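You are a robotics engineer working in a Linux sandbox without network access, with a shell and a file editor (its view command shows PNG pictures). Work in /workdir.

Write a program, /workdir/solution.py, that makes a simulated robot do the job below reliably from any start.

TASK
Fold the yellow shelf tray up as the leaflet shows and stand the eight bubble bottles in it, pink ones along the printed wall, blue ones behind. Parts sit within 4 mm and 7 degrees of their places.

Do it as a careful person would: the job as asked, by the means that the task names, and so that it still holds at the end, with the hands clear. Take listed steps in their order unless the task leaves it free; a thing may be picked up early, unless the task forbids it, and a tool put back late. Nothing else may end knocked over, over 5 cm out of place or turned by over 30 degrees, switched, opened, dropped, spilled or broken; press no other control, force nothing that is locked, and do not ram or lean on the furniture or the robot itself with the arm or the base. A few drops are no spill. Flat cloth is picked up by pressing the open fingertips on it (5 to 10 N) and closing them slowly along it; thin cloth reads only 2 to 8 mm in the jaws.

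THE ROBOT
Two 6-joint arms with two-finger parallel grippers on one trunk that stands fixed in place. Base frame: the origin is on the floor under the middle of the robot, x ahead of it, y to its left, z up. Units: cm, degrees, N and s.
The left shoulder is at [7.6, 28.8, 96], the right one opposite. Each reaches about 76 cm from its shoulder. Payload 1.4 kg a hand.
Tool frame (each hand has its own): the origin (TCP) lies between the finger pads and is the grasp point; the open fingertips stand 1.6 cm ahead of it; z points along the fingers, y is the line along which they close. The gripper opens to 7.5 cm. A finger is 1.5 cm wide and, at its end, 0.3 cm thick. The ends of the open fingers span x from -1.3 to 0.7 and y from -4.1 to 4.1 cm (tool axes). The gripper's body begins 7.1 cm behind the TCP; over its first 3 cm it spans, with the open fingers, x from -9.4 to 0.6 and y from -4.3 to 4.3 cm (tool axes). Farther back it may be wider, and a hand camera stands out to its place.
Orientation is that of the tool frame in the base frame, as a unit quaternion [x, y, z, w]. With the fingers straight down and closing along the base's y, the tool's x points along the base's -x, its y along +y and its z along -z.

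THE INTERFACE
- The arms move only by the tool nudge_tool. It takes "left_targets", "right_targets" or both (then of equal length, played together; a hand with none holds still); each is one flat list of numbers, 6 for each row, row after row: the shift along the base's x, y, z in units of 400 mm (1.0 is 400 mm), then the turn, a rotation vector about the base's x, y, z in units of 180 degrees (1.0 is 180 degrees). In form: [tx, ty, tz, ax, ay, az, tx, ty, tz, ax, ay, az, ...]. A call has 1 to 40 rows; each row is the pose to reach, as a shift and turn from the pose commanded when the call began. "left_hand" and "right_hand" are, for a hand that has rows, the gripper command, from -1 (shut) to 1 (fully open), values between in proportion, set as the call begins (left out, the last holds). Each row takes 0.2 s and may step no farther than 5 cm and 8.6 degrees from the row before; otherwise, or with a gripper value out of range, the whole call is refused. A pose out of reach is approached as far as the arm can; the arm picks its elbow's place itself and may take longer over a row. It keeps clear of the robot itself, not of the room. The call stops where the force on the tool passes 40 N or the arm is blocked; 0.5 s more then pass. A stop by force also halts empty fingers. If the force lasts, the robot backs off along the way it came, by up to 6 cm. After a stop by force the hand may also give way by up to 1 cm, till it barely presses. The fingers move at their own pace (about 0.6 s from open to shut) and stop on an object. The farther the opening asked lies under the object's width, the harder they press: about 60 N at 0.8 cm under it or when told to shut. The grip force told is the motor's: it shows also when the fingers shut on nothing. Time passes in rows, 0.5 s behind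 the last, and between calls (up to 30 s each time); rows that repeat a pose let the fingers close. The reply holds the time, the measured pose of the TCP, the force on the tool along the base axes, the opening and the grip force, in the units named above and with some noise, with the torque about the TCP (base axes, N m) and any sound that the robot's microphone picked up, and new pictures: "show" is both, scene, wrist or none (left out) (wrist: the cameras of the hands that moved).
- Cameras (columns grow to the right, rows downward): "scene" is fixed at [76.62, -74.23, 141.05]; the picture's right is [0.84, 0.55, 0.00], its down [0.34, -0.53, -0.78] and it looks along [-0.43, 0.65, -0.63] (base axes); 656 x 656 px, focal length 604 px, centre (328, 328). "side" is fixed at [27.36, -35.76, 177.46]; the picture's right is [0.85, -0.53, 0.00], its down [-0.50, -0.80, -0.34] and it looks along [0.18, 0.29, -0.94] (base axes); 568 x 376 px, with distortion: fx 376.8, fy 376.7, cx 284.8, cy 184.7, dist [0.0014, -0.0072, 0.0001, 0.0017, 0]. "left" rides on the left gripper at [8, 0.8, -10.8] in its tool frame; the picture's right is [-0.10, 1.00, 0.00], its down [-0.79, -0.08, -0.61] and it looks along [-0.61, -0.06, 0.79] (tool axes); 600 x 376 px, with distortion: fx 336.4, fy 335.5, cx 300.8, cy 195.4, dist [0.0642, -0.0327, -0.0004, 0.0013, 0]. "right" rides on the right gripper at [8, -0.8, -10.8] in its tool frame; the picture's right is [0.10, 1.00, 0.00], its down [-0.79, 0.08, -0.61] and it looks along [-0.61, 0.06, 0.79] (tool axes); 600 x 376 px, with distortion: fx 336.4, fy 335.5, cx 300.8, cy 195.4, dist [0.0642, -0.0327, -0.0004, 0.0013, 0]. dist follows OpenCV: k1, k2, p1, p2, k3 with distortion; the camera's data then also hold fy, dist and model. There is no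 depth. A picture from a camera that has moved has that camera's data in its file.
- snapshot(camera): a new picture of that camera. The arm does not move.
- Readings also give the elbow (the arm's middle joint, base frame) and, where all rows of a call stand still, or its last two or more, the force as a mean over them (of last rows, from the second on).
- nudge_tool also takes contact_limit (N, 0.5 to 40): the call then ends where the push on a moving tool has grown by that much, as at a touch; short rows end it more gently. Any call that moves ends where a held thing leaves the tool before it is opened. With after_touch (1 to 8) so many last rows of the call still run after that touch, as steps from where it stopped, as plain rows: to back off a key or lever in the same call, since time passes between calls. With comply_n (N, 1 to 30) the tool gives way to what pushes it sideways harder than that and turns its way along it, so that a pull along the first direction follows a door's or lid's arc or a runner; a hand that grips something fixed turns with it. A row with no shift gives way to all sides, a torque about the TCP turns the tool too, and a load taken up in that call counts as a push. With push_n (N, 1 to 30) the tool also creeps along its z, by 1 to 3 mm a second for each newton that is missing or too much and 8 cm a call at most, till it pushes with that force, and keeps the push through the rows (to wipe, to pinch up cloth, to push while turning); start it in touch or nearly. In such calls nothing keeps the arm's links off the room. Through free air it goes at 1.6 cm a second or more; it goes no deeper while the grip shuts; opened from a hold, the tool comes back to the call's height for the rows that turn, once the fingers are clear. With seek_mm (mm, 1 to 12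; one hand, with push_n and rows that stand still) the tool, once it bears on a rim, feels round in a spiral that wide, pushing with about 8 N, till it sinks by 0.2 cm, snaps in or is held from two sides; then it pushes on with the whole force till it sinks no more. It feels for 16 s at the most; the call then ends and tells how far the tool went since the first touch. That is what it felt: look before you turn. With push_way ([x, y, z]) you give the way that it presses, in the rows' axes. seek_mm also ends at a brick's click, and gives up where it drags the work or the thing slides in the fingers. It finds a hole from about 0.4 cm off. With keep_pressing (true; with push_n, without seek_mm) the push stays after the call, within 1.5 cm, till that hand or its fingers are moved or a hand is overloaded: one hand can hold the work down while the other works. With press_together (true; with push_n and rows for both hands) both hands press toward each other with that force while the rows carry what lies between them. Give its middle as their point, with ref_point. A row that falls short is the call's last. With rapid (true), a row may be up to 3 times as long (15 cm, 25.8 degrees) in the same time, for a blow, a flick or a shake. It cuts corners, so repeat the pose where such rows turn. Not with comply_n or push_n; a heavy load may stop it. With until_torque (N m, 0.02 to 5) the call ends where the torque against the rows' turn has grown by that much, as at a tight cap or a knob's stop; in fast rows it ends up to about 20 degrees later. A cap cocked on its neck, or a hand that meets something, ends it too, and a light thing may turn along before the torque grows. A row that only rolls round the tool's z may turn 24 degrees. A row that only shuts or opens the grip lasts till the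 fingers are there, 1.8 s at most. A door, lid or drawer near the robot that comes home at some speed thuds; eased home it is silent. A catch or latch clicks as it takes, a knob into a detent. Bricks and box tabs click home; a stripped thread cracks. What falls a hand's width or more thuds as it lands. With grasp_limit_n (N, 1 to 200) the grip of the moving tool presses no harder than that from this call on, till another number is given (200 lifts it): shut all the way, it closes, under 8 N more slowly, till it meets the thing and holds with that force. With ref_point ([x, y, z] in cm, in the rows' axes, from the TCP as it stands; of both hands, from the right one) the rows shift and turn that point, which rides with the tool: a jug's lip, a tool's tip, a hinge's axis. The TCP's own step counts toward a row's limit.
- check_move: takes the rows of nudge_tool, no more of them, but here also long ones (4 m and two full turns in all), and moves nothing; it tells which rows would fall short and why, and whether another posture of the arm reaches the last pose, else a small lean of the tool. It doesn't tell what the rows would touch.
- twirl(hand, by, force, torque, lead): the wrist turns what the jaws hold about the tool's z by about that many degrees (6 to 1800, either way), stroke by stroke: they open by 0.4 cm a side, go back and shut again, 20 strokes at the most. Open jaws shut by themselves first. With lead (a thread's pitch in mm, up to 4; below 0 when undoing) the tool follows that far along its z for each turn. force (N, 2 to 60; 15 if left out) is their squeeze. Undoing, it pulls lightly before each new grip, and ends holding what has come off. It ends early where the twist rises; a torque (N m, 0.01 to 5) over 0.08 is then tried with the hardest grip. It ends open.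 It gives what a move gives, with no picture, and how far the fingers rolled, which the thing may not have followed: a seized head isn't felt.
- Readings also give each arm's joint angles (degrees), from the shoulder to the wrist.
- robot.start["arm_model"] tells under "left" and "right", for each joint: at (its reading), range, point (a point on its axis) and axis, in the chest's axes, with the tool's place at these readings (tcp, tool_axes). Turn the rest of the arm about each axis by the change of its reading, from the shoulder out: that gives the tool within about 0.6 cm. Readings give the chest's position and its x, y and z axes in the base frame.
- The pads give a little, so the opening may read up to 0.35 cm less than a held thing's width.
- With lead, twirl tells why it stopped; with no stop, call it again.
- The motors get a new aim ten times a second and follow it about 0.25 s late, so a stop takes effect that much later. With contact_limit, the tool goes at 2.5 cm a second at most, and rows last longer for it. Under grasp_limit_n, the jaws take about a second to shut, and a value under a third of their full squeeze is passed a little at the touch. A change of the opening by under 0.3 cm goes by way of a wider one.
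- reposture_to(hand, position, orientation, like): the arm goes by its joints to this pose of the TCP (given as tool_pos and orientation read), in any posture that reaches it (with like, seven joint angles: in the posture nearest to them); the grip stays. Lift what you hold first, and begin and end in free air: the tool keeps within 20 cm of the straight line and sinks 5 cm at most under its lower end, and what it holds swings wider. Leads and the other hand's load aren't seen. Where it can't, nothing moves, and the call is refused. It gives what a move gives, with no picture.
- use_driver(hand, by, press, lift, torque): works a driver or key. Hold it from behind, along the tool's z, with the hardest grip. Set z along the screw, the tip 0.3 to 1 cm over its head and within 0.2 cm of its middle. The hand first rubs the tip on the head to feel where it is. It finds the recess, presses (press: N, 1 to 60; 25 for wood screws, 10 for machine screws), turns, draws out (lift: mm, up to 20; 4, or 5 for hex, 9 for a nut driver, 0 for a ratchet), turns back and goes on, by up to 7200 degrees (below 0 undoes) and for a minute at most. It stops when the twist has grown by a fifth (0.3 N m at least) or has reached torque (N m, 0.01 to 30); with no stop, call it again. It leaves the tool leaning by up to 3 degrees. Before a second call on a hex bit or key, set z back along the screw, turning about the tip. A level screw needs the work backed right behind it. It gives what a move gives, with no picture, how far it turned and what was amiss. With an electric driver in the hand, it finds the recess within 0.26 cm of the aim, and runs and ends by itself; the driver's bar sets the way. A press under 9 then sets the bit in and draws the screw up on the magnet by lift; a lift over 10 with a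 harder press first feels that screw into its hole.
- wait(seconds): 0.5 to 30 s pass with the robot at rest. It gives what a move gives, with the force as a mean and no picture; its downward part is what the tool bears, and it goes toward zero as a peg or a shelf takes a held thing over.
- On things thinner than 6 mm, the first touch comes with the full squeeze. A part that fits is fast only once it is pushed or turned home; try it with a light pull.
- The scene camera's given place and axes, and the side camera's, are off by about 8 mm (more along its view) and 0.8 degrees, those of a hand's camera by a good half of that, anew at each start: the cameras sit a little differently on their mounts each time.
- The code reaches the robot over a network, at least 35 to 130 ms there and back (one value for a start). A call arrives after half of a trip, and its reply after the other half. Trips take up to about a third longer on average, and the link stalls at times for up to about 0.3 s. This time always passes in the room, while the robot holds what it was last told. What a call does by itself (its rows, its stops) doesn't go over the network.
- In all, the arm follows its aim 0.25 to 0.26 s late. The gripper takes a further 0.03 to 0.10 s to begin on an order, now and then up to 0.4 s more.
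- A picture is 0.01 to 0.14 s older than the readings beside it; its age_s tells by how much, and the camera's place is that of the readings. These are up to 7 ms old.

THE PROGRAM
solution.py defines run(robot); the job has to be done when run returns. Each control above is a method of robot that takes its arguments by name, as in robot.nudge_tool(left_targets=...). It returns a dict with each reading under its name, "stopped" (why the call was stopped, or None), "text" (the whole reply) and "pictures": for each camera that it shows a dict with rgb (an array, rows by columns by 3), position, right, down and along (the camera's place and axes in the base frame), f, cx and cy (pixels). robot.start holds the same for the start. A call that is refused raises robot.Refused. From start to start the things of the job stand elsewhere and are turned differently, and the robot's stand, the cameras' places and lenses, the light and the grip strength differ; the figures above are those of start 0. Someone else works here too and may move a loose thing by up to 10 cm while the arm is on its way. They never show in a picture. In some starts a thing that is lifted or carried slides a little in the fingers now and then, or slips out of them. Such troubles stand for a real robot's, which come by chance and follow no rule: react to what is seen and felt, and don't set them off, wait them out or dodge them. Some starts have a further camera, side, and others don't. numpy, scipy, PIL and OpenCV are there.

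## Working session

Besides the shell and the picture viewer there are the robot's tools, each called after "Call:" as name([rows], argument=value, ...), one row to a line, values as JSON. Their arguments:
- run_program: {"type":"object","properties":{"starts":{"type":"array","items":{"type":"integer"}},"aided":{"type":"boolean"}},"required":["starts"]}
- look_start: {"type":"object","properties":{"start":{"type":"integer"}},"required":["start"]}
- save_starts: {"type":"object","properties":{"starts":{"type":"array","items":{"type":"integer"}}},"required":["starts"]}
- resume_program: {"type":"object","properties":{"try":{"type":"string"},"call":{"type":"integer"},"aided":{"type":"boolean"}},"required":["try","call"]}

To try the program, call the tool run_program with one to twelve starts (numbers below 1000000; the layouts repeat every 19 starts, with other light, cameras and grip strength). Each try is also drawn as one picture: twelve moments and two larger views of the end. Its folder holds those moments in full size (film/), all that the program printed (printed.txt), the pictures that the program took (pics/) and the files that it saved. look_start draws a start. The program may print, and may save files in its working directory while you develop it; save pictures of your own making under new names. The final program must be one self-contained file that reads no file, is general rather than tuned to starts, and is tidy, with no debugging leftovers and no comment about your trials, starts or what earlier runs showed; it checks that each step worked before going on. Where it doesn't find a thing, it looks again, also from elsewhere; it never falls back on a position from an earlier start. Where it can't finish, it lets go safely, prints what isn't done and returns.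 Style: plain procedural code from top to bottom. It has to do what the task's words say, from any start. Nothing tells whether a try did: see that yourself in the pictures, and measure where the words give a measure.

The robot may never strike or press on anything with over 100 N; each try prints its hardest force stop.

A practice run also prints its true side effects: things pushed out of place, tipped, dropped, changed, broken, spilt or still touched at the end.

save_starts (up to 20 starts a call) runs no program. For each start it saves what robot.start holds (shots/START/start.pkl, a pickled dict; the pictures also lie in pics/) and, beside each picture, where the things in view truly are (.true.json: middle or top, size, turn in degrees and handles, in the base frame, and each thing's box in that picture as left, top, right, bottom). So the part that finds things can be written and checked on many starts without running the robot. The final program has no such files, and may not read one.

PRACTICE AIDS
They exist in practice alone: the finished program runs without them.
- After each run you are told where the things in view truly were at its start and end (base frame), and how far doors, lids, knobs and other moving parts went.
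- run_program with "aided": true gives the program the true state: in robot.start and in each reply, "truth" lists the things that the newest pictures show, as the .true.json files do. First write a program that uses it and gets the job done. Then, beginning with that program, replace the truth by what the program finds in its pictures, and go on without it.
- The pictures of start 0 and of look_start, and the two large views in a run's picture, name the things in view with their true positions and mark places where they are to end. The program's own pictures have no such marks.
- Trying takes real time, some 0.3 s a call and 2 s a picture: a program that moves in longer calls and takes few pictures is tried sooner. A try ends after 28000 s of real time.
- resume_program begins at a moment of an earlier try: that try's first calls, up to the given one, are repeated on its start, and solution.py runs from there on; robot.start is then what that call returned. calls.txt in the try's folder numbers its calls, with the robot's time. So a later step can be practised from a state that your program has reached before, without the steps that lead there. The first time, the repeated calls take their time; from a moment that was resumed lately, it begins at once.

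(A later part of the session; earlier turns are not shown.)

Call:
resume_program(try="061_start12", call=92, aided=true)

```text
start 12: the program ran to its end; ended at 320 s after 77 calls; force stops 0; side effects: shelf tray is still touched; picture: runs/063_start12/film.png
truly, at the start (base frame, cm): yellow shelf tray middle [41.3, 5.9, 74.1], turned -96.0 degrees; small bubble bottle middle [30.9, 36.8, 79.9], turned -14.0 degrees; small bubble bottle middle [32.9, -22.4, 79.9], turned -9.0 degrees; small bubble bottle middle [32.3, 43.9, 79.9], turned 5.0 degrees; small bubble bottle middle [36.4, -37.4, 79.9], turned 78.0 degrees; small bubble bottle middle [43.8, -26.0, 79.9], turned 88.0 degrees; small bubble bottle middle [38.5, 32.4, 79.9], turned 24.0 degrees; small bubble bottle middle [57.7, -31.5, 79.9], turned -5.0 degrees; small bubble bottle middle [56.7, 45.2, 79.9], turned 160.0 degrees; yellow shelf tray left front ear middle [35.0, 19.3, 74.1], turned to -0.0 degrees (shut 90.0, open 0.0); yellow shelf tray right front ear middle [32.2, -5.7, 74.1], turned to 0.0 degrees (shut 90.0, open 0.0); yellow shelf tray right inner wall middle [39.2, -12.5, 74.1], turned to -0.0 degrees (shut 90.0, open 0.0); yellow shelf tray right wall top middle [39.5, -9.8, 74.1], turned to -0.0 degrees (shut 90.0, open 0.0); yellow shelf tray left outer wall middle [42.8, 18.9, 74.1], turned to 0.0 degrees (shut 90.0, open 0.0); yellow shelf tray left wall top middle [43.1, 21.6, 74.1], turned to -0.0 degrees (shut 90.0, open 0.0); yellow shelf tray right outer wall middle [39.8, -7.0, 74.1], turned to 0.0 degrees (shut 90.0, open 0.0)
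truly, at the end (base frame, cm): yellow shelf tray middle [37.8, 5.4, 74.1], turned -104.0 degrees; small bubble bottle middle [30.9, 36.8, 79.9], turned -14.0 degrees; small bubble bottle middle [32.9, -22.4, 79.9], turned -9.0 degrees; small bubble bottle middle [32.3, 43.9, 79.9], turned 5.0 degrees; small bubble bottle middle [36.4, -37.4, 79.9], turned 78.0 degrees; small bubble bottle middle [43.8, -26.0, 79.9], turned 88.0 degrees; small bubble bottle middle [38.5, 32.4, 79.9], turned 24.0 degrees; small bubble bottle middle [57.7, -31.5, 79.9], turned -5.0 degrees; small bubble bottle middle [56.7, 45.2, 79.9], turned 160.0 degrees; yellow shelf tray right front ear middle [29.0, -5.4, 76.4], turned to -1.1 degrees (shut 90.0, open 0.0); yellow shelf tray front wall middle [32.1, 6.8, 76.6], turned to 79.7 degrees (shut 90.0, open 0.0); yellow shelf tray back wall middle [43.5, 3.9, 76.6], turned to 78.6 degrees (shut 90.0, open 0.0); yellow shelf tray left outer wall middle [40.9, 18.0, 74.2], turned to 0.2 degrees (shut 90.0, open 0.0); yellow shelf tray right outer wall middle [34.7, -7.3, 74.2], turned to 0.4 degrees (shut 90.0, open 0.0); yellow shelf tray left back ear middle [46.6, 16.1, 76.4], turned to -1.2 degrees (shut 90.0, open 0.0); yellow shelf tray right wall top middle [34.0, -10.0, 74.2], turned to -0.1 degrees (shut 90.0, open 0.0)
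truly, parts that move: yellow shelf tray left front ear turns from 90 (shut) to 0 (open) degrees: -0 at the start, -1.4 to -0 on the way, -1.2 at the end; yellow shelf tray right front ear turns from 90 (shut) to 0 (open) degrees: 0 at the start, -1.4 to 0 on the way, -1.1 at the end; yellow shelf tray right inner wall turns from 90 (shut) to 0 (open) degrees: -0 at the start, -0.1 to -0 on the way, -0.1 at the end; yellow shelf tray right wall top turns from 90 (shut) to 0 (open) degrees: -0 at the start, -0.2 to -0 on the way, -0.1 at the end; yellow shelf tray left outer wall turns from 90 (shut) to 0 (open) degrees: 0 at the start, 0 to 1.1 on the way, 0.2 at the end; yellow shelf tray left wall top turns from 90 (shut) to 0 (open) degrees: -0 at the start, -0 to -0 on the way, -0 at the end; yellow shelf tray right outer wall turns from 90 (shut) to 0 (open) degrees: 0 at the start, 0 to 0.9 on the way, 0.4 at the end; yellow shelf tray front wall turns from 90 (shut) to 0 (open) degrees: 80.2 at the start, 79.7 to 80.2 on the way, 79.7 at the end
.6, 5.1, 74.1], -100.0, 0) bw=19.5 g6.07/7 F14,2,17 H-5,1,17] [-18 T=([37.6, 5.1, 74.1], -101.0, 0) bw=4.6 g5.51/0 F9,-2,20 H-5,1,18] [rest lfe=-1.3 g7.51/0 F-1,-0,-1 H-4,1,18]
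 [touch  g7.25/3 F7,-1,4 H-5,0,19 [10.27 -5.84 -0.15]] [1  g7.07/8 F12,3,16 H-4,1,17] [0 T=([37.5, 5.1, 74.1], -101.0, 0) bw=6.5 g6.7/8 F11,1,17 H-4,1,17] [-3 bw=9.5 g6.51/13 F12,1,17 H-5,0,18] [-6 bw=13.4 g6.51/11 F13,1,18 H-5,0,17] [-8 bw=16.4 g6.47/10 F13,1,17 H-5,1,18] [-10 bw=18.5 g6.1/8 F14,2,16 H-5,1,17] [-12 T=([37.4, 5.1, 74.1], -102.0, 0) bw=20.0 g5.74/8 F14,2,16 H-6,1,18] [-15 T=([37.3, 5.1, 74.1], -102.0, 0) bw=22.2 g5.48/8 F14,2,16 H-5,0,18] [-18 bw=24.5 g5.11/7 F14,2,16 H-5,1,17] [-21 bw=27.4 g5.11/6 F14,0,19 H-5,1,17] [rest T=([37.2, 5.1, 74.1], -102.0, 0) bw=12.2 g7.47/0 F1,2,-2 H-5,0,18]
 [touch  g7.22/2 F7,1,2 H-4,1,19 [10.07 -5.83 -0.09]] [28 T=([37.2, 5.1, 74.1], -103.0, 0) bw=26.1 g7.25/5 F12,-1,0 H-6,1,19] [36 bw=32.9 rfe=-1.2 g7.25/5 F12,-2,0 H-6,1,20] [44 bw=41.5 g7.25/5 F11,-3,1 H-5,1,18] [49 T=([37.1, 5.1, 74.1], -103.0, 0) bw=44.9 g7.25/5 F12,-3,2 H-5,1,19] [52  g7.25/4 F11,-3,4 H-6,1,19] [55 bw=49.8 g7.25/5 F11,-3,4 H-4,1,18] [58 bw=53.2 g7.25/5 F11,-3,5 H-6,0,18] [61 bw=54.4 g7.25/4 F11,-4,5 H-6,1,19] [64 bw=56.4 g7.25/5 F12,-5,6 H-6,2,18] [67 bw=57.7 g7.25/5 F10,-5,7 H-5,1,18] [70  g7.25/5 F11,-4,6 H-6,0,19] [84 bw=80.5 g7.22/3 F5,-0,1 H-6,1,19] [back bw=71.3 g7.18/1 F2,0,-0 H-4,2,17] [pinch bw=89.3 g0.18/58 F-3,-3,9 H-5,1,18 [ 5.2  -5.82  2.28]]in hand 89.60887763907814 [ 36.94   5.15 -11.97] [ 5.44 -5.82  2.28] ([37.1, 5.1, 74.1], -103.0, 0)
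 [105 T=([37.2, 5.1, 74.1], -103.0, 0) bw=104.0 g0.18/58 F-1,-2,13 H-0,0,-0] [120 T=([37.2, 5.2, 74.1], -103.0, 0) bw=119.5 g0.18/58 F-3,-4,15 H-0,0,-0] [130 T=([37.3, 5.2, 74.1], -104.0, 0) bw=129.6 g0.18/58 F-4,-4,14 H-1,-1,-1] [138 T=([37.4, 5.3, 74.1], -104.0, 0) rbe=-2.1 bw=137.7 g0.18/58 F-5,-2,15 H-0,-1,-1] [bent T=([37.8, 5.4, 74.1], -104.0, 0) rbe=-1.2 bw=81.6 lbe=-1.2 g3.0/0 F0,0,0 H-0,-0,-0]

checkpoint walls call 158
 [90 rbe=72.7 bw=84.1 g0.0/44 F-1,-3,-0 H1,-1,13 [  2.92 -10.92   2.28]] [120 rbe=93.8 bw=80.9 g0.0/44 F-2,-3,2 H-0,-2,13 [ 2.79 -9.62  2.37]] [140 rbe=122.3 bw=78.9 g0.0/44 F-2,-2,1 H0,-0,12 [ 3.07 -8.54  2.33]] [held rbe=123.3 g0.0/44 F-1,-2,1 H1,-0,13] [rest rbe=72.1 g0.0/45 F-1,0,-1 H2,0,13]

  SHORT call 169 ["right hand out of reach, approached as far as the arm can: row 7 (row 7: the arm would meet the robot's body; short by 2.3 cm and 0.0 degrees)"]
TROUBLE a pose was out of reach
```

```bash
cd /workdir && cat mk.sh && wc -l src/* dev/x_* && cat src/a_arms.py
```

```text
#!/bin/bash
# mk.sh experiment [checkpoint]
cat src/*.py dev/x_dev.py > solution.py
if [ -n "$2" ]; then python3 -c "
import base64,zlib,sys; print('STATE='+repr(base64.b64encode(zlib.compress(open('$2','rb').read())).decode()))" >> solution.py; fi
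cat $1 >> solution.py
  254 src/a_arms.py
  295 src/b_vision.py
   65 src/c_moves.py
  171 src/d_fold.py
  156 dev/x_common.py
   46 dev/x_dev.py
  987 total
"""Fold a roll-end shelf tray and stand eight bottles in it.

Units are cm, degrees and N. The tray's frame has its origin on the table under the middle
of its floor, x toward the back wall, y toward the left end and z up.
"""
import re

import cv2
import numpy as np
from scipy import ndimage
from scipy.optimize import least_squares
from scipy.spatial.transform import Rotation

HANDS = ("left", "right")
SIDE = {"left": 1, "right": -1}
OTHER = {"left": "right", "right": "left"}
JOINTS = [0, 1, 3, 4, 5, 6]
TABLE_Z = 74.0
UP = np.array([0.0, 0.0, 1.0])
DOWN = np.diag([-1.0, 1.0, -1.0])
TIP = np.array([0.6, 0.0, 1.6])
SERVO_GAIN = np.array([400.0, 420, 420, 13, 12, 10])
FLEX_SHARE = np.array([0.3, 0.3, 0.3, 0.13, 0.13, 0.13])

S = {}


class Trouble(Exception):
    """A step that could not be done."""


class Halted(Trouble):
    """A move that the robot cut short."""


# ---------------------------------------------------------------- geometry

def unit(v):
    v = np.asarray(v, float)
    return v / np.linalg.norm(v, axis=-1, keepdims=True)


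def turn(axis, degrees):
    x, y, z = axis
    k = np.array([[0, -z, y], [z, 0, -x], [-y, x, 0]], float)
    a = np.radians(degrees)
    return np.eye(3) + np.sin(a) * k + (1 - np.cos(a)) * k @ k


def rot_x(degrees):
    return turn((1, 0, 0), degrees)


def rot_y(degrees):
    return turn((0, 1, 0), degrees)


def rot_z(degrees):
    return turn((0, 0, 1), degrees)


def rotvec(matrix):
    return Rotation.from_matrix(matrix).as_rotvec()


def from_rotvec(vector):
    return cv2.Rodrigues(np.asarray(vector, float))[0]


def pose(position, rotation=np.eye(3)):
    out = np.eye(4)
    out[:3, :3] = rotation
    out[:3, 3] = position
    return out


def inverse(frame):
    return pose(-frame[:3, :3].T @ frame[:3, 3], frame[:3, :3].T)


def apply(frame, points):
    return np.asarray(points, float) @ frame[:3, :3].T + frame[:3, 3]


def blend(a, b, t):
    swing = from_rotvec(t * rotvec(b[:3, :3] @ a[:3, :3].T))
    return pose(a[:3, 3] + t * (b[:3, 3] - a[:3, 3]), swing @ a[:3, :3])


def apart(a, b):
    """Distance and angle between two poses."""
    angle = np.degrees(np.linalg.norm(rotvec(b[:3, :3] @ a[:3, :3].T)))
    return np.linalg.norm(b[:3, 3] - a[:3, 3]), angle


# ---------------------------------------------------------------- arms

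def load_arms(start):
    chest = np.array(start["chest position"], float)
    for hand in HANDS:
        model = start["arm_model"][hand]
        axes = Rotation.from_matrix(np.array(model["tool_axes"]).T).as_matrix()
        S[hand] = {
            "at": np.array(model["at"])[JOINTS],
            "range": np.array(model["range"])[JOINTS],
            "points": np.array(model["point"])[JOINTS] + chest,
            "axes": unit(np.array(model["axis"])[JOINTS]),
            "home": pose(np.array(model["tcp"]) + chest, axes),
            "offsets": np.zeros(7),
            "trim": np.eye(4),
            "bias": np.zeros(6),
            "command": reading(hand, start),
            "joints": np.array(start[hand + "_joint angles"])[JOINTS],
        }


def reading(hand, reply):
    axes = Rotation.from_quat(reply[hand + "_orientation"]).as_matrix()
    return pose(reply[hand + "_tool_pos"], axes)


def forward(hand, joints):
    """The tool's pose, with each joint's place and axis."""
    arm = S[hand]
    frame, points, axes = np.eye(4), [], []
    for point, axis, angle in zip(arm["points"], arm["axes"], joints - arm["at"]):
        points.append(apply(frame, point))
        axes.append(frame[:3, :3] @ axis)
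        swing = turn(axis, angle)
        frame = frame @ pose(point - swing @ point, swing)
    return frame @ arm["home"], np.array(points), np.array(axes)


def true_joints(hand, joints, offsets=None):
    """Joint angles with their zero errors and the wrist's sag under the hand's weight."""
    offsets = S[hand]["offsets"] if offsets is None else offsets
    out = joints + offsets[:6]
    out[3] += offsets[6] * np.sin(np.radians(180 - joints[1:4].sum()))
    return out


def solve(hand, goal, joints=None):
    """Joint readings that put the tool at goal, and how far they miss it."""
    arm = S[hand]
    if joints is None:
        dx, dy = goal[:2, 3] - arm["points"][0, :2]
        joints = np.array([np.degrees(np.arctan2(dy, dx)) * arm["axes"][0, 2], 30, 70, 50, 90, 0])
    for _ in range(30):
        tool, points, axes = forward(hand, true_joints(hand, joints))
        error = np.r_[goal[:3, 3] - tool[:3, 3], 20 * rotvec(goal[:3, :3] @ tool[:3, :3].T)]
        if np.linalg.norm(error) < 0.01:
            break
        jacobian = np.vstack([np.cross(axes, tool[:3, 3] - points).T, 20 * axes.T])
        step = np.degrees(np.linalg.solve(jacobian.T @ jacobian + np.eye(6), jacobian.T @ error))
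        step *= min(1.0, 25 / np.abs(step).max())
        joints = np.clip(joints + step, *arm["range"].T)
    return joints, np.linalg.norm(error)


def room(hand, goal):
    """Degrees that the tightest joint has to spare at goal; negative out of reach."""
    joints, miss = solve(hand, goal)
    if miss > 0.05:
        return -miss
    low, high = S[hand]["range"].T
    return min((joints - low - [0, 0, 14, 0, 0, 0]).min(), (high - joints).min())


def corrected(hand, read, joints, offsets=None, bias=0.0):
    """Where the tool truly is when the motors tell the pose read."""
    true = forward(hand, true_joints(hand, joints - FLEX_SHARE * bias, offsets))[0]
    return true @ inverse(forward(hand, joints)[0]) @ read


def tool(hand):
    joints = np.array(S["reply"][hand + "_joint angles"])[JOINTS]
    return S[hand]["trim"] @ corrected(hand, reading(hand, S["reply"]), joints, bias=S[hand]["bias"])


def aim(hand):
    """Where the tool was last told to be."""
    return S[hand]["trim"] @ forward(hand, true_joints(hand, S[hand]["joints"]))[0]


def joints_now(hand):
    """The joint angles, refined on the finer reading of the tool's pose."""
    joints = np.array(S["reply"][hand + "_joint angles"])[JOINTS]
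    return solve(hand, inverse(S[hand]["trim"]) @ tool(hand), joints)[0]


def bias_for(hand, goal, force, point=TIP):
    """The joint offsets with which the soft joints exert a force (base axes) at a point of the tool."""
    joints = solve(hand, inverse(S[hand]["trim"]) @ goal, S[hand]["joints"])[0]
    frame, points, axes = forward(hand, true_joints(hand, joints))
    torques = np.cross(axes, apply(frame, point) - points) @ force / 100
    return np.degrees(torques / SERVO_GAIN) / (1 - FLEX_SHARE)


def line(start, goal, step=3.0, swing=6.5):
    distance, angle = apart(start, goal)
    count = max(1, int(np.ceil(distance / step)), int(np.ceil(angle / swing)))
    return [blend(start, goal, (i + 1) / count) for i in range(count)]


def through(hand, goals, step=3.0, swing=6.5):
    path = [aim(hand)]
    for goal in goals:
        path += line(path[-1], goal, step, swing)
    return path[1:]


def play(paths, grips=None, hold=0, biases=None, **options):
    """Run the hands through their lists of poses, while their biases fade to the new ones."""
    count, commands = 0, {}
    for hand, path in paths.items():
        arm, commands[hand] = S[hand], []
        joints, bias = arm["joints"], (biases or {}).get(hand, np.zeros(6))
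        steps = max(len(path), int(np.abs(bias - arm["bias"]).max() / 2) + 1)
        for i in range(steps):
            goal = path[(i + 1) * len(path) // steps - 1] if (i + 1) * len(path) >= steps else aim(hand)
            joints, miss = solve(hand, inverse(arm["trim"]) @ goal, joints)
            if miss > 0.3:
                raise Trouble(f"the {hand} arm cannot reach {goal[:3, 3].round(1)}")
            now = arm["bias"] + (bias - arm["bias"]) * (i + 1) / steps
            commands[hand].append((forward(hand, joints + now)[0], joints, now))
        count = max(count, steps + hold)
    for hand, gap in (grips or {}).items():
        options[hand + "_hand"] = float(np.clip(gap / 3.75 - 1, -1, 1))
    for first in range(0, count, 40):
        rows = {hand: (rows + rows[-1:] * count)[first:min(count, first + 40)] for hand, rows in commands.items()}
        for hand in rows:
            base = S[hand]["command"]
            options[hand + "_targets"] = [
                float(value) for row, _, _ in rows[hand]
                for value in np.r_[(row[:3, 3] - base[:3, 3]) / 40,
                                   rotvec(row[:3, :3] @ base[:3, :3].T) / np.pi]]
        reply = S["reply"] = S["robot"].nudge_tool(**options)
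        short = re.search(r"out of reach.*?row (\d+)", reply["text"])
        for hand in rows:
            arm = S[hand]
            arm["command"], arm["joints"], arm["bias"] = rows[hand][int(short[1]) - 1 if short else -1]
        if reply["stopped"]:
            for hand in HANDS:
                if hand in rows or f"({hand} hand)" in reply["stopped"]:
                    S[hand]["bias"] = np.zeros(6)
                    S[hand]["command"], S[hand]["joints"] = reading(hand, reply), joints_now(hand)
        if reply["stopped"] or short:
            raise Halted(reply["stopped"] or "a pose was out of reach")


def go(hand, *goals, step=3.0, swing=6.5, gap=None, bias=None, **options):
    grips = None if gap is None else {hand: gap}
    biases = None if bias is None else {hand: bias}
    play({hand: through(hand, goals, step, swing)}, grips, biases=biases, **options)
```

```bash
cd /workdir && cat src/c_moves.py src/d_fold.py
```

```text
# ---------------------------------------------------------------- moves in the tray's frame

def tray():
    return tray_frame(S["place"])


def lean(heading, tilt, side=0.0, roll=0.0):
    """Fingers down, then tipped sideways and toward a heading."""
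    return rot_z(heading) @ rot_y(-tilt) @ rot_x(side) @ DOWN @ rot_z(roll)


def at(place, axes, point=TIP):
    """The tool's pose that brings one of its points to a place of the tray's frame."""
    return tray() @ pose(np.array(place, float) - axes @ point, axes)


def where(hand, point=TIP):
    return apply(inverse(tray()) @ tool(hand), point)


def jaw_gap(hand):
    return S["reply"][hand + "_finger_gap"]


def jaw_force(hand):
    return S["reply"][hand + "_grasp_force"]


def wait(seconds):
    S["reply"] = S["robot"].wait(seconds=seconds)


def push(hand, place, axes, point=TIP, force=(0, 0, 0), hold=1, step=0.4, **options):
    """Move a point of the tool to a place, leaning on it with a force."""
    goal = at(place, axes, point)
    bias = bias_for(hand, goal, tray()[:3, :3] @ np.array(force, float), point)
    go(hand, goal, bias=bias, hold=hold, step=step, **options)


def press(hand, axes, point, force, **options):
    """Lean with a force on whatever a point of the tool touches."""
    push(hand, where(hand, point), axes, point, force, **options)


def rise(hand, height, **options):
    go(hand, pose(height * UP) @ aim(hand), **options)


def rest_pose(hand):
    return pose((27, 36 * SIDE[hand], 97), lean(0, 15))


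def travel(hand, goal, level=9.0, **options):
    """Go to a pose by way of a level above the table."""
    start = aim(hand)
    stops = [pose(max(0.0, TABLE_Z + level - end[2, 3]) * UP) @ end for end in (start, goal)]
    go(hand, *stops, goal, step=4.0, swing=8.0, **options)


def hold_floor(hand, place, axes, force=(0, 0, -16)):
    travel(hand, at((*place, 1.4), axes), gap=0, grasp_limit_n=200)
    push(hand, (*place, CARD), axes, force=(0, 0, -9))
    press(hand, axes, TIP, force)


# ---------------------------------------------------------------- long walls

WALL_HEIGHT = WALL_EDGE - WALL_HINGE


def on_wall(sx, y, angle, height=WALL_HEIGHT):
    angle = np.radians(angle)
    return np.array([sx * (WALL_HINGE + height * np.cos(angle)), y, CARD / 2 + height * np.sin(angle)])


def astride(hand, sx, roll):
    """Jaws across a long wall, leaning to the hand's own side and rolled outward."""
    return rot_y(roll * sx) @ lean(-90 * SIDE[hand], 35)


def fingertip(hand, sx, gap):
    """The tip of the finger on the side sx of a hand astride a long wall."""
    return TIP + [0, sx * SIDE[hand] * gap / 2, 0]


def touch_wall_edge(hand, sx, y, roll):
    axes, outer = astride(hand, sx, roll), fingertip(hand, sx, 7.2)
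    travel(hand, at((sx * 11, y, 0.8), axes, outer), level=2.5, gap=7.2, hold=1, grasp_limit_n=200)
    push(hand, (sx * 11, y, -0.1), axes, outer, (0, 0, -3))
    for force in (5, 7):
        push(hand, where(hand, outer) - [sx * 0.7, 0, 0], axes, outer, (-sx * force, 0, -2))
        note('touch', hand, tip=outer)
        if sx * where(hand, outer)[0] < WALL_EDGE + 0.25:
            break


def prise_wall(hand, sx, y):
    """One finger pins the floor while the other lifts the wall's edge, to give the crease a first set."""
    touch_wall_edge(hand, sx, y, 5)
    inner, force = fingertip(hand, -sx, 7.2), (-sx * 10, 0, -19)
    push(hand, [*where(hand, inner)[:2], 0.2], astride(hand, sx, 2), inner, (-sx * 7, 0, -13), swing=1)
    asked, reached = jaw_gap(hand), 0
    for roll in (1, 0, -3, -6, -8, -10, -12, -15, -18, -21):
        if jaw_force(hand) < 11.5 + roll / 8 and jaw_gap(hand) > 5.4:
            asked -= 0.32
        inner = fingertip(hand, -sx, jaw_gap(hand))
        press(hand, astride(hand, sx, roll), inner, force, swing=1.2, gap=asked, hold=1 if roll > -6 else 6)
        note(roll, hand)
        if roll < -1 and jaw_force(hand) < 2:
            break
        reached = -roll
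    else:
        wait(5)
        press(hand, astride(hand, sx, -12), inner, (-sx * 5, 0, -15), swing=2)
    press(hand, astride(hand, sx, -5), inner, (0, 0, -5), swing=3, gap=7.5)
    rise(hand, 1, hold=1)
    note('rest', hand, True)
    return reached


def sweep_wall(hand, sx, y):
    """Carry the edge of a wall that stands clear of the table up its arc."""
    touch_wall_edge(hand, sx, y, 10)
    outer, angle = fingertip(hand, sx, 7.2), 20
    for _ in range(16):
        place = [on_wall(sx, y, min(angle + 20, 85))[0], y, min(on_wall(sx, y, angle + 14)[2] - 1.7, 2.3)]
        axes = astride(hand, sx, min(10, (90 - angle) / 4))
        push(hand, place, axes, outer, (-sx * min(8, 11 - angle / 12), 0, 1.5 - angle / 25), step=0.3, hold=3)
        reach = sx * where(hand, outer)[0] - WALL_HINGE - 1.5 * sx * axes[0, 2] - 0.1
        angle = max(angle + 3, np.degrees(np.arccos(np.clip(reach / WALL_HEIGHT, -1, 1))))
        note(round(angle), hand)
        if angle > 72:
            break
    wait(3)
    push(hand, on_wall(sx, y, 90, 2.2) - [sx * 1.6, 0, 0], astride(hand, sx, 0), force=(-sx * 2, 0, -1))
    note('back', hand)


def pinch_wall(hand, sx, y, angle=90):
    push(hand, on_wall(sx, y, angle, 2.0), astride(hand, sx, 90 - angle), force=(0, 0, -2), step=0.3,
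         gap=0, grasp_limit_n=70, hold=6)
    note('pinch', hand, tip=TIP)


def wall_in_hand(hand, sx):
    """Take the tray's place from the wall in the jaws; gives the wall's angle."""
    held = inverse(tray()) @ tool(hand)
    normal, point = held[:3, 1] * np.sign(held[0, 1]), apply(held, TIP)
    yaw = np.degrees(np.arctan2(normal[1], normal[0]))
    foot = point + rot_z(yaw) @ [(point[2] - CARD / 2) * normal[2] / np.hypot(*normal[:2]), 0, 0]
    middle = foot - rot_z(yaw) @ [sx * WALL_HINGE, foot[1], 0]
    S["place"] = np.array([*apply(tray(), middle)[:2], S["place"][2] + yaw])
    return 90 + sx * np.degrees(np.arcsin(normal[2]))


def about_hinge(sx, degrees):
    """The motion that folds a long wall further by some degrees."""
    point, swing = np.array([sx * WALL_HINGE, 0, CARD / 2]), rot_y(-sx * degrees)
    return tray() @ pose(point - swing @ point, swing) @ inverse(tray())


def bear(hand, goal, force, **options):
    """Go to a pose while leaning with a force given in the tray's axes."""
    go(hand, goal, bias=bias_for(hand, goal, tray()[:3, :3] @ np.array(force, float)), **options)


def overbend_wall(hand, sx, place=None):
    angle = wall_in_hand(hand, sx)
    grasp = inverse(tray()) @ about_hinge(sx, 90 - angle) @ tool(hand)
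    print('in hand', angle, S["place"], apply(grasp, TIP), truth().get('T'))
    bear(hand, tray() @ grasp, (0, 0, -4))
    travel(OTHER[hand], at((0, -12 * SIDE[hand], 14), lean(0, 15, 25 * SIDE[hand])))
    if place is not None:
        S["place"] = np.array(place, float)
        bear(hand, tray() @ grasp, (0, 0, -3), step=1.2, swing=3)
    for angle in (105, 120, 130, 138):
        bear(hand, about_hinge(sx, angle - 90) @ tray() @ grasp, (0, 0, -7), step=0.4, swing=3)
        note(angle, hand)
    wait(8)
    bear(hand, about_hinge(sx, -8) @ tray() @ grasp, (0, 0, -2), step=0.6, swing=5, hold=1)
    go(hand, aim(hand), gap=3, hold=2)
    rise(hand, 6)
    note('bent', hand, True)


def raise_wall(hand, sx, place=None):
    holder, y = OTHER[hand], 5.5 * SIDE[hand]
    hold_floor(holder, (0, 0), lean(0, 7 + 8 * sx, 25 * SIDE[hand]), (4 * sx, 0, -15))
    travel(hand, at((sx * 8, y, 6), astride(hand, sx, 5)), level=18 if where(hand)[2] > 15 else 8)
    rest = 0
    for _ in range(8):
        look()
        rest = max(rest, 0.6 * (rest + 1.35 * prise_wall(hand, sx, y)) - 4)
        if rest > 16:
            break
    look()
    sweep_wall(hand, sx, y)
    pinch_wall(hand, sx, y)
    overbend_wall(hand, sx, place)
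    S["angles"]["wall", sx] = 82
    look()


# ---------------------------------------------------------------- ears

def on_ear(sx, sy, angle):
    """Where the fingertip stands to hold an ear at an angle, and the way it pushes."""
    frame = panel_frames({**S["angles"], ("ear", sx, sy): angle})["ear", sx, sy]
    way = unit(frame[:3, 2] * [1, 1, 0])
    touch = apply(frame, (sx * (WALL_HINGE + 4.0), sy * (EAR_HINGE + 3.2), 0))
    middle = touch - way * (1.4 * abs(way[0]) + 0.8 * abs(way[1]))
    return np.array([middle[0], middle[1] - sy * 0.4, touch[2] - 2.4]), way


def fold_ear(hand, sx):
    sy, axes, point = SIDE[hand], lean(0, 20, -10 * SIDE[hand]), np.array([0.05, 0, 1.6])
    angles = np.arange(-20, 181, 5)
    places = np.array([on_ear(sx, sy, angle)[0] for angle in angles])
    travel(hand, at(places[0], axes, point), level=9, gap=0, grasp_limit_n=200)
    go(hand, *[at(place, axes, point) for place in places[2:24:2]], step=1.0)
    target = 90
    for _ in range(9):
        angle = angles[np.linalg.norm(places[:, :2] - where(hand, point)[:2], axis=1).argmin()]
        note(angle, hand, tip=point)
        if angle >= 140:
            break
        target = min(target + 20, 175, angle + 50)
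        place, way = on_ear(sx, sy, min(target, 150))
        push(hand, place, axes, point, way * (2 + max(0, target - 140) / 12), step=0.5)
    wait(7)
    note('held', hand)
    go(hand, *[at(on_ear(sx, sy, angle)[0], axes, point) for angle in (120, 100, 75)], step=0.8, hold=1)
    rise(hand, 6)
    note('rest', hand, True)
```

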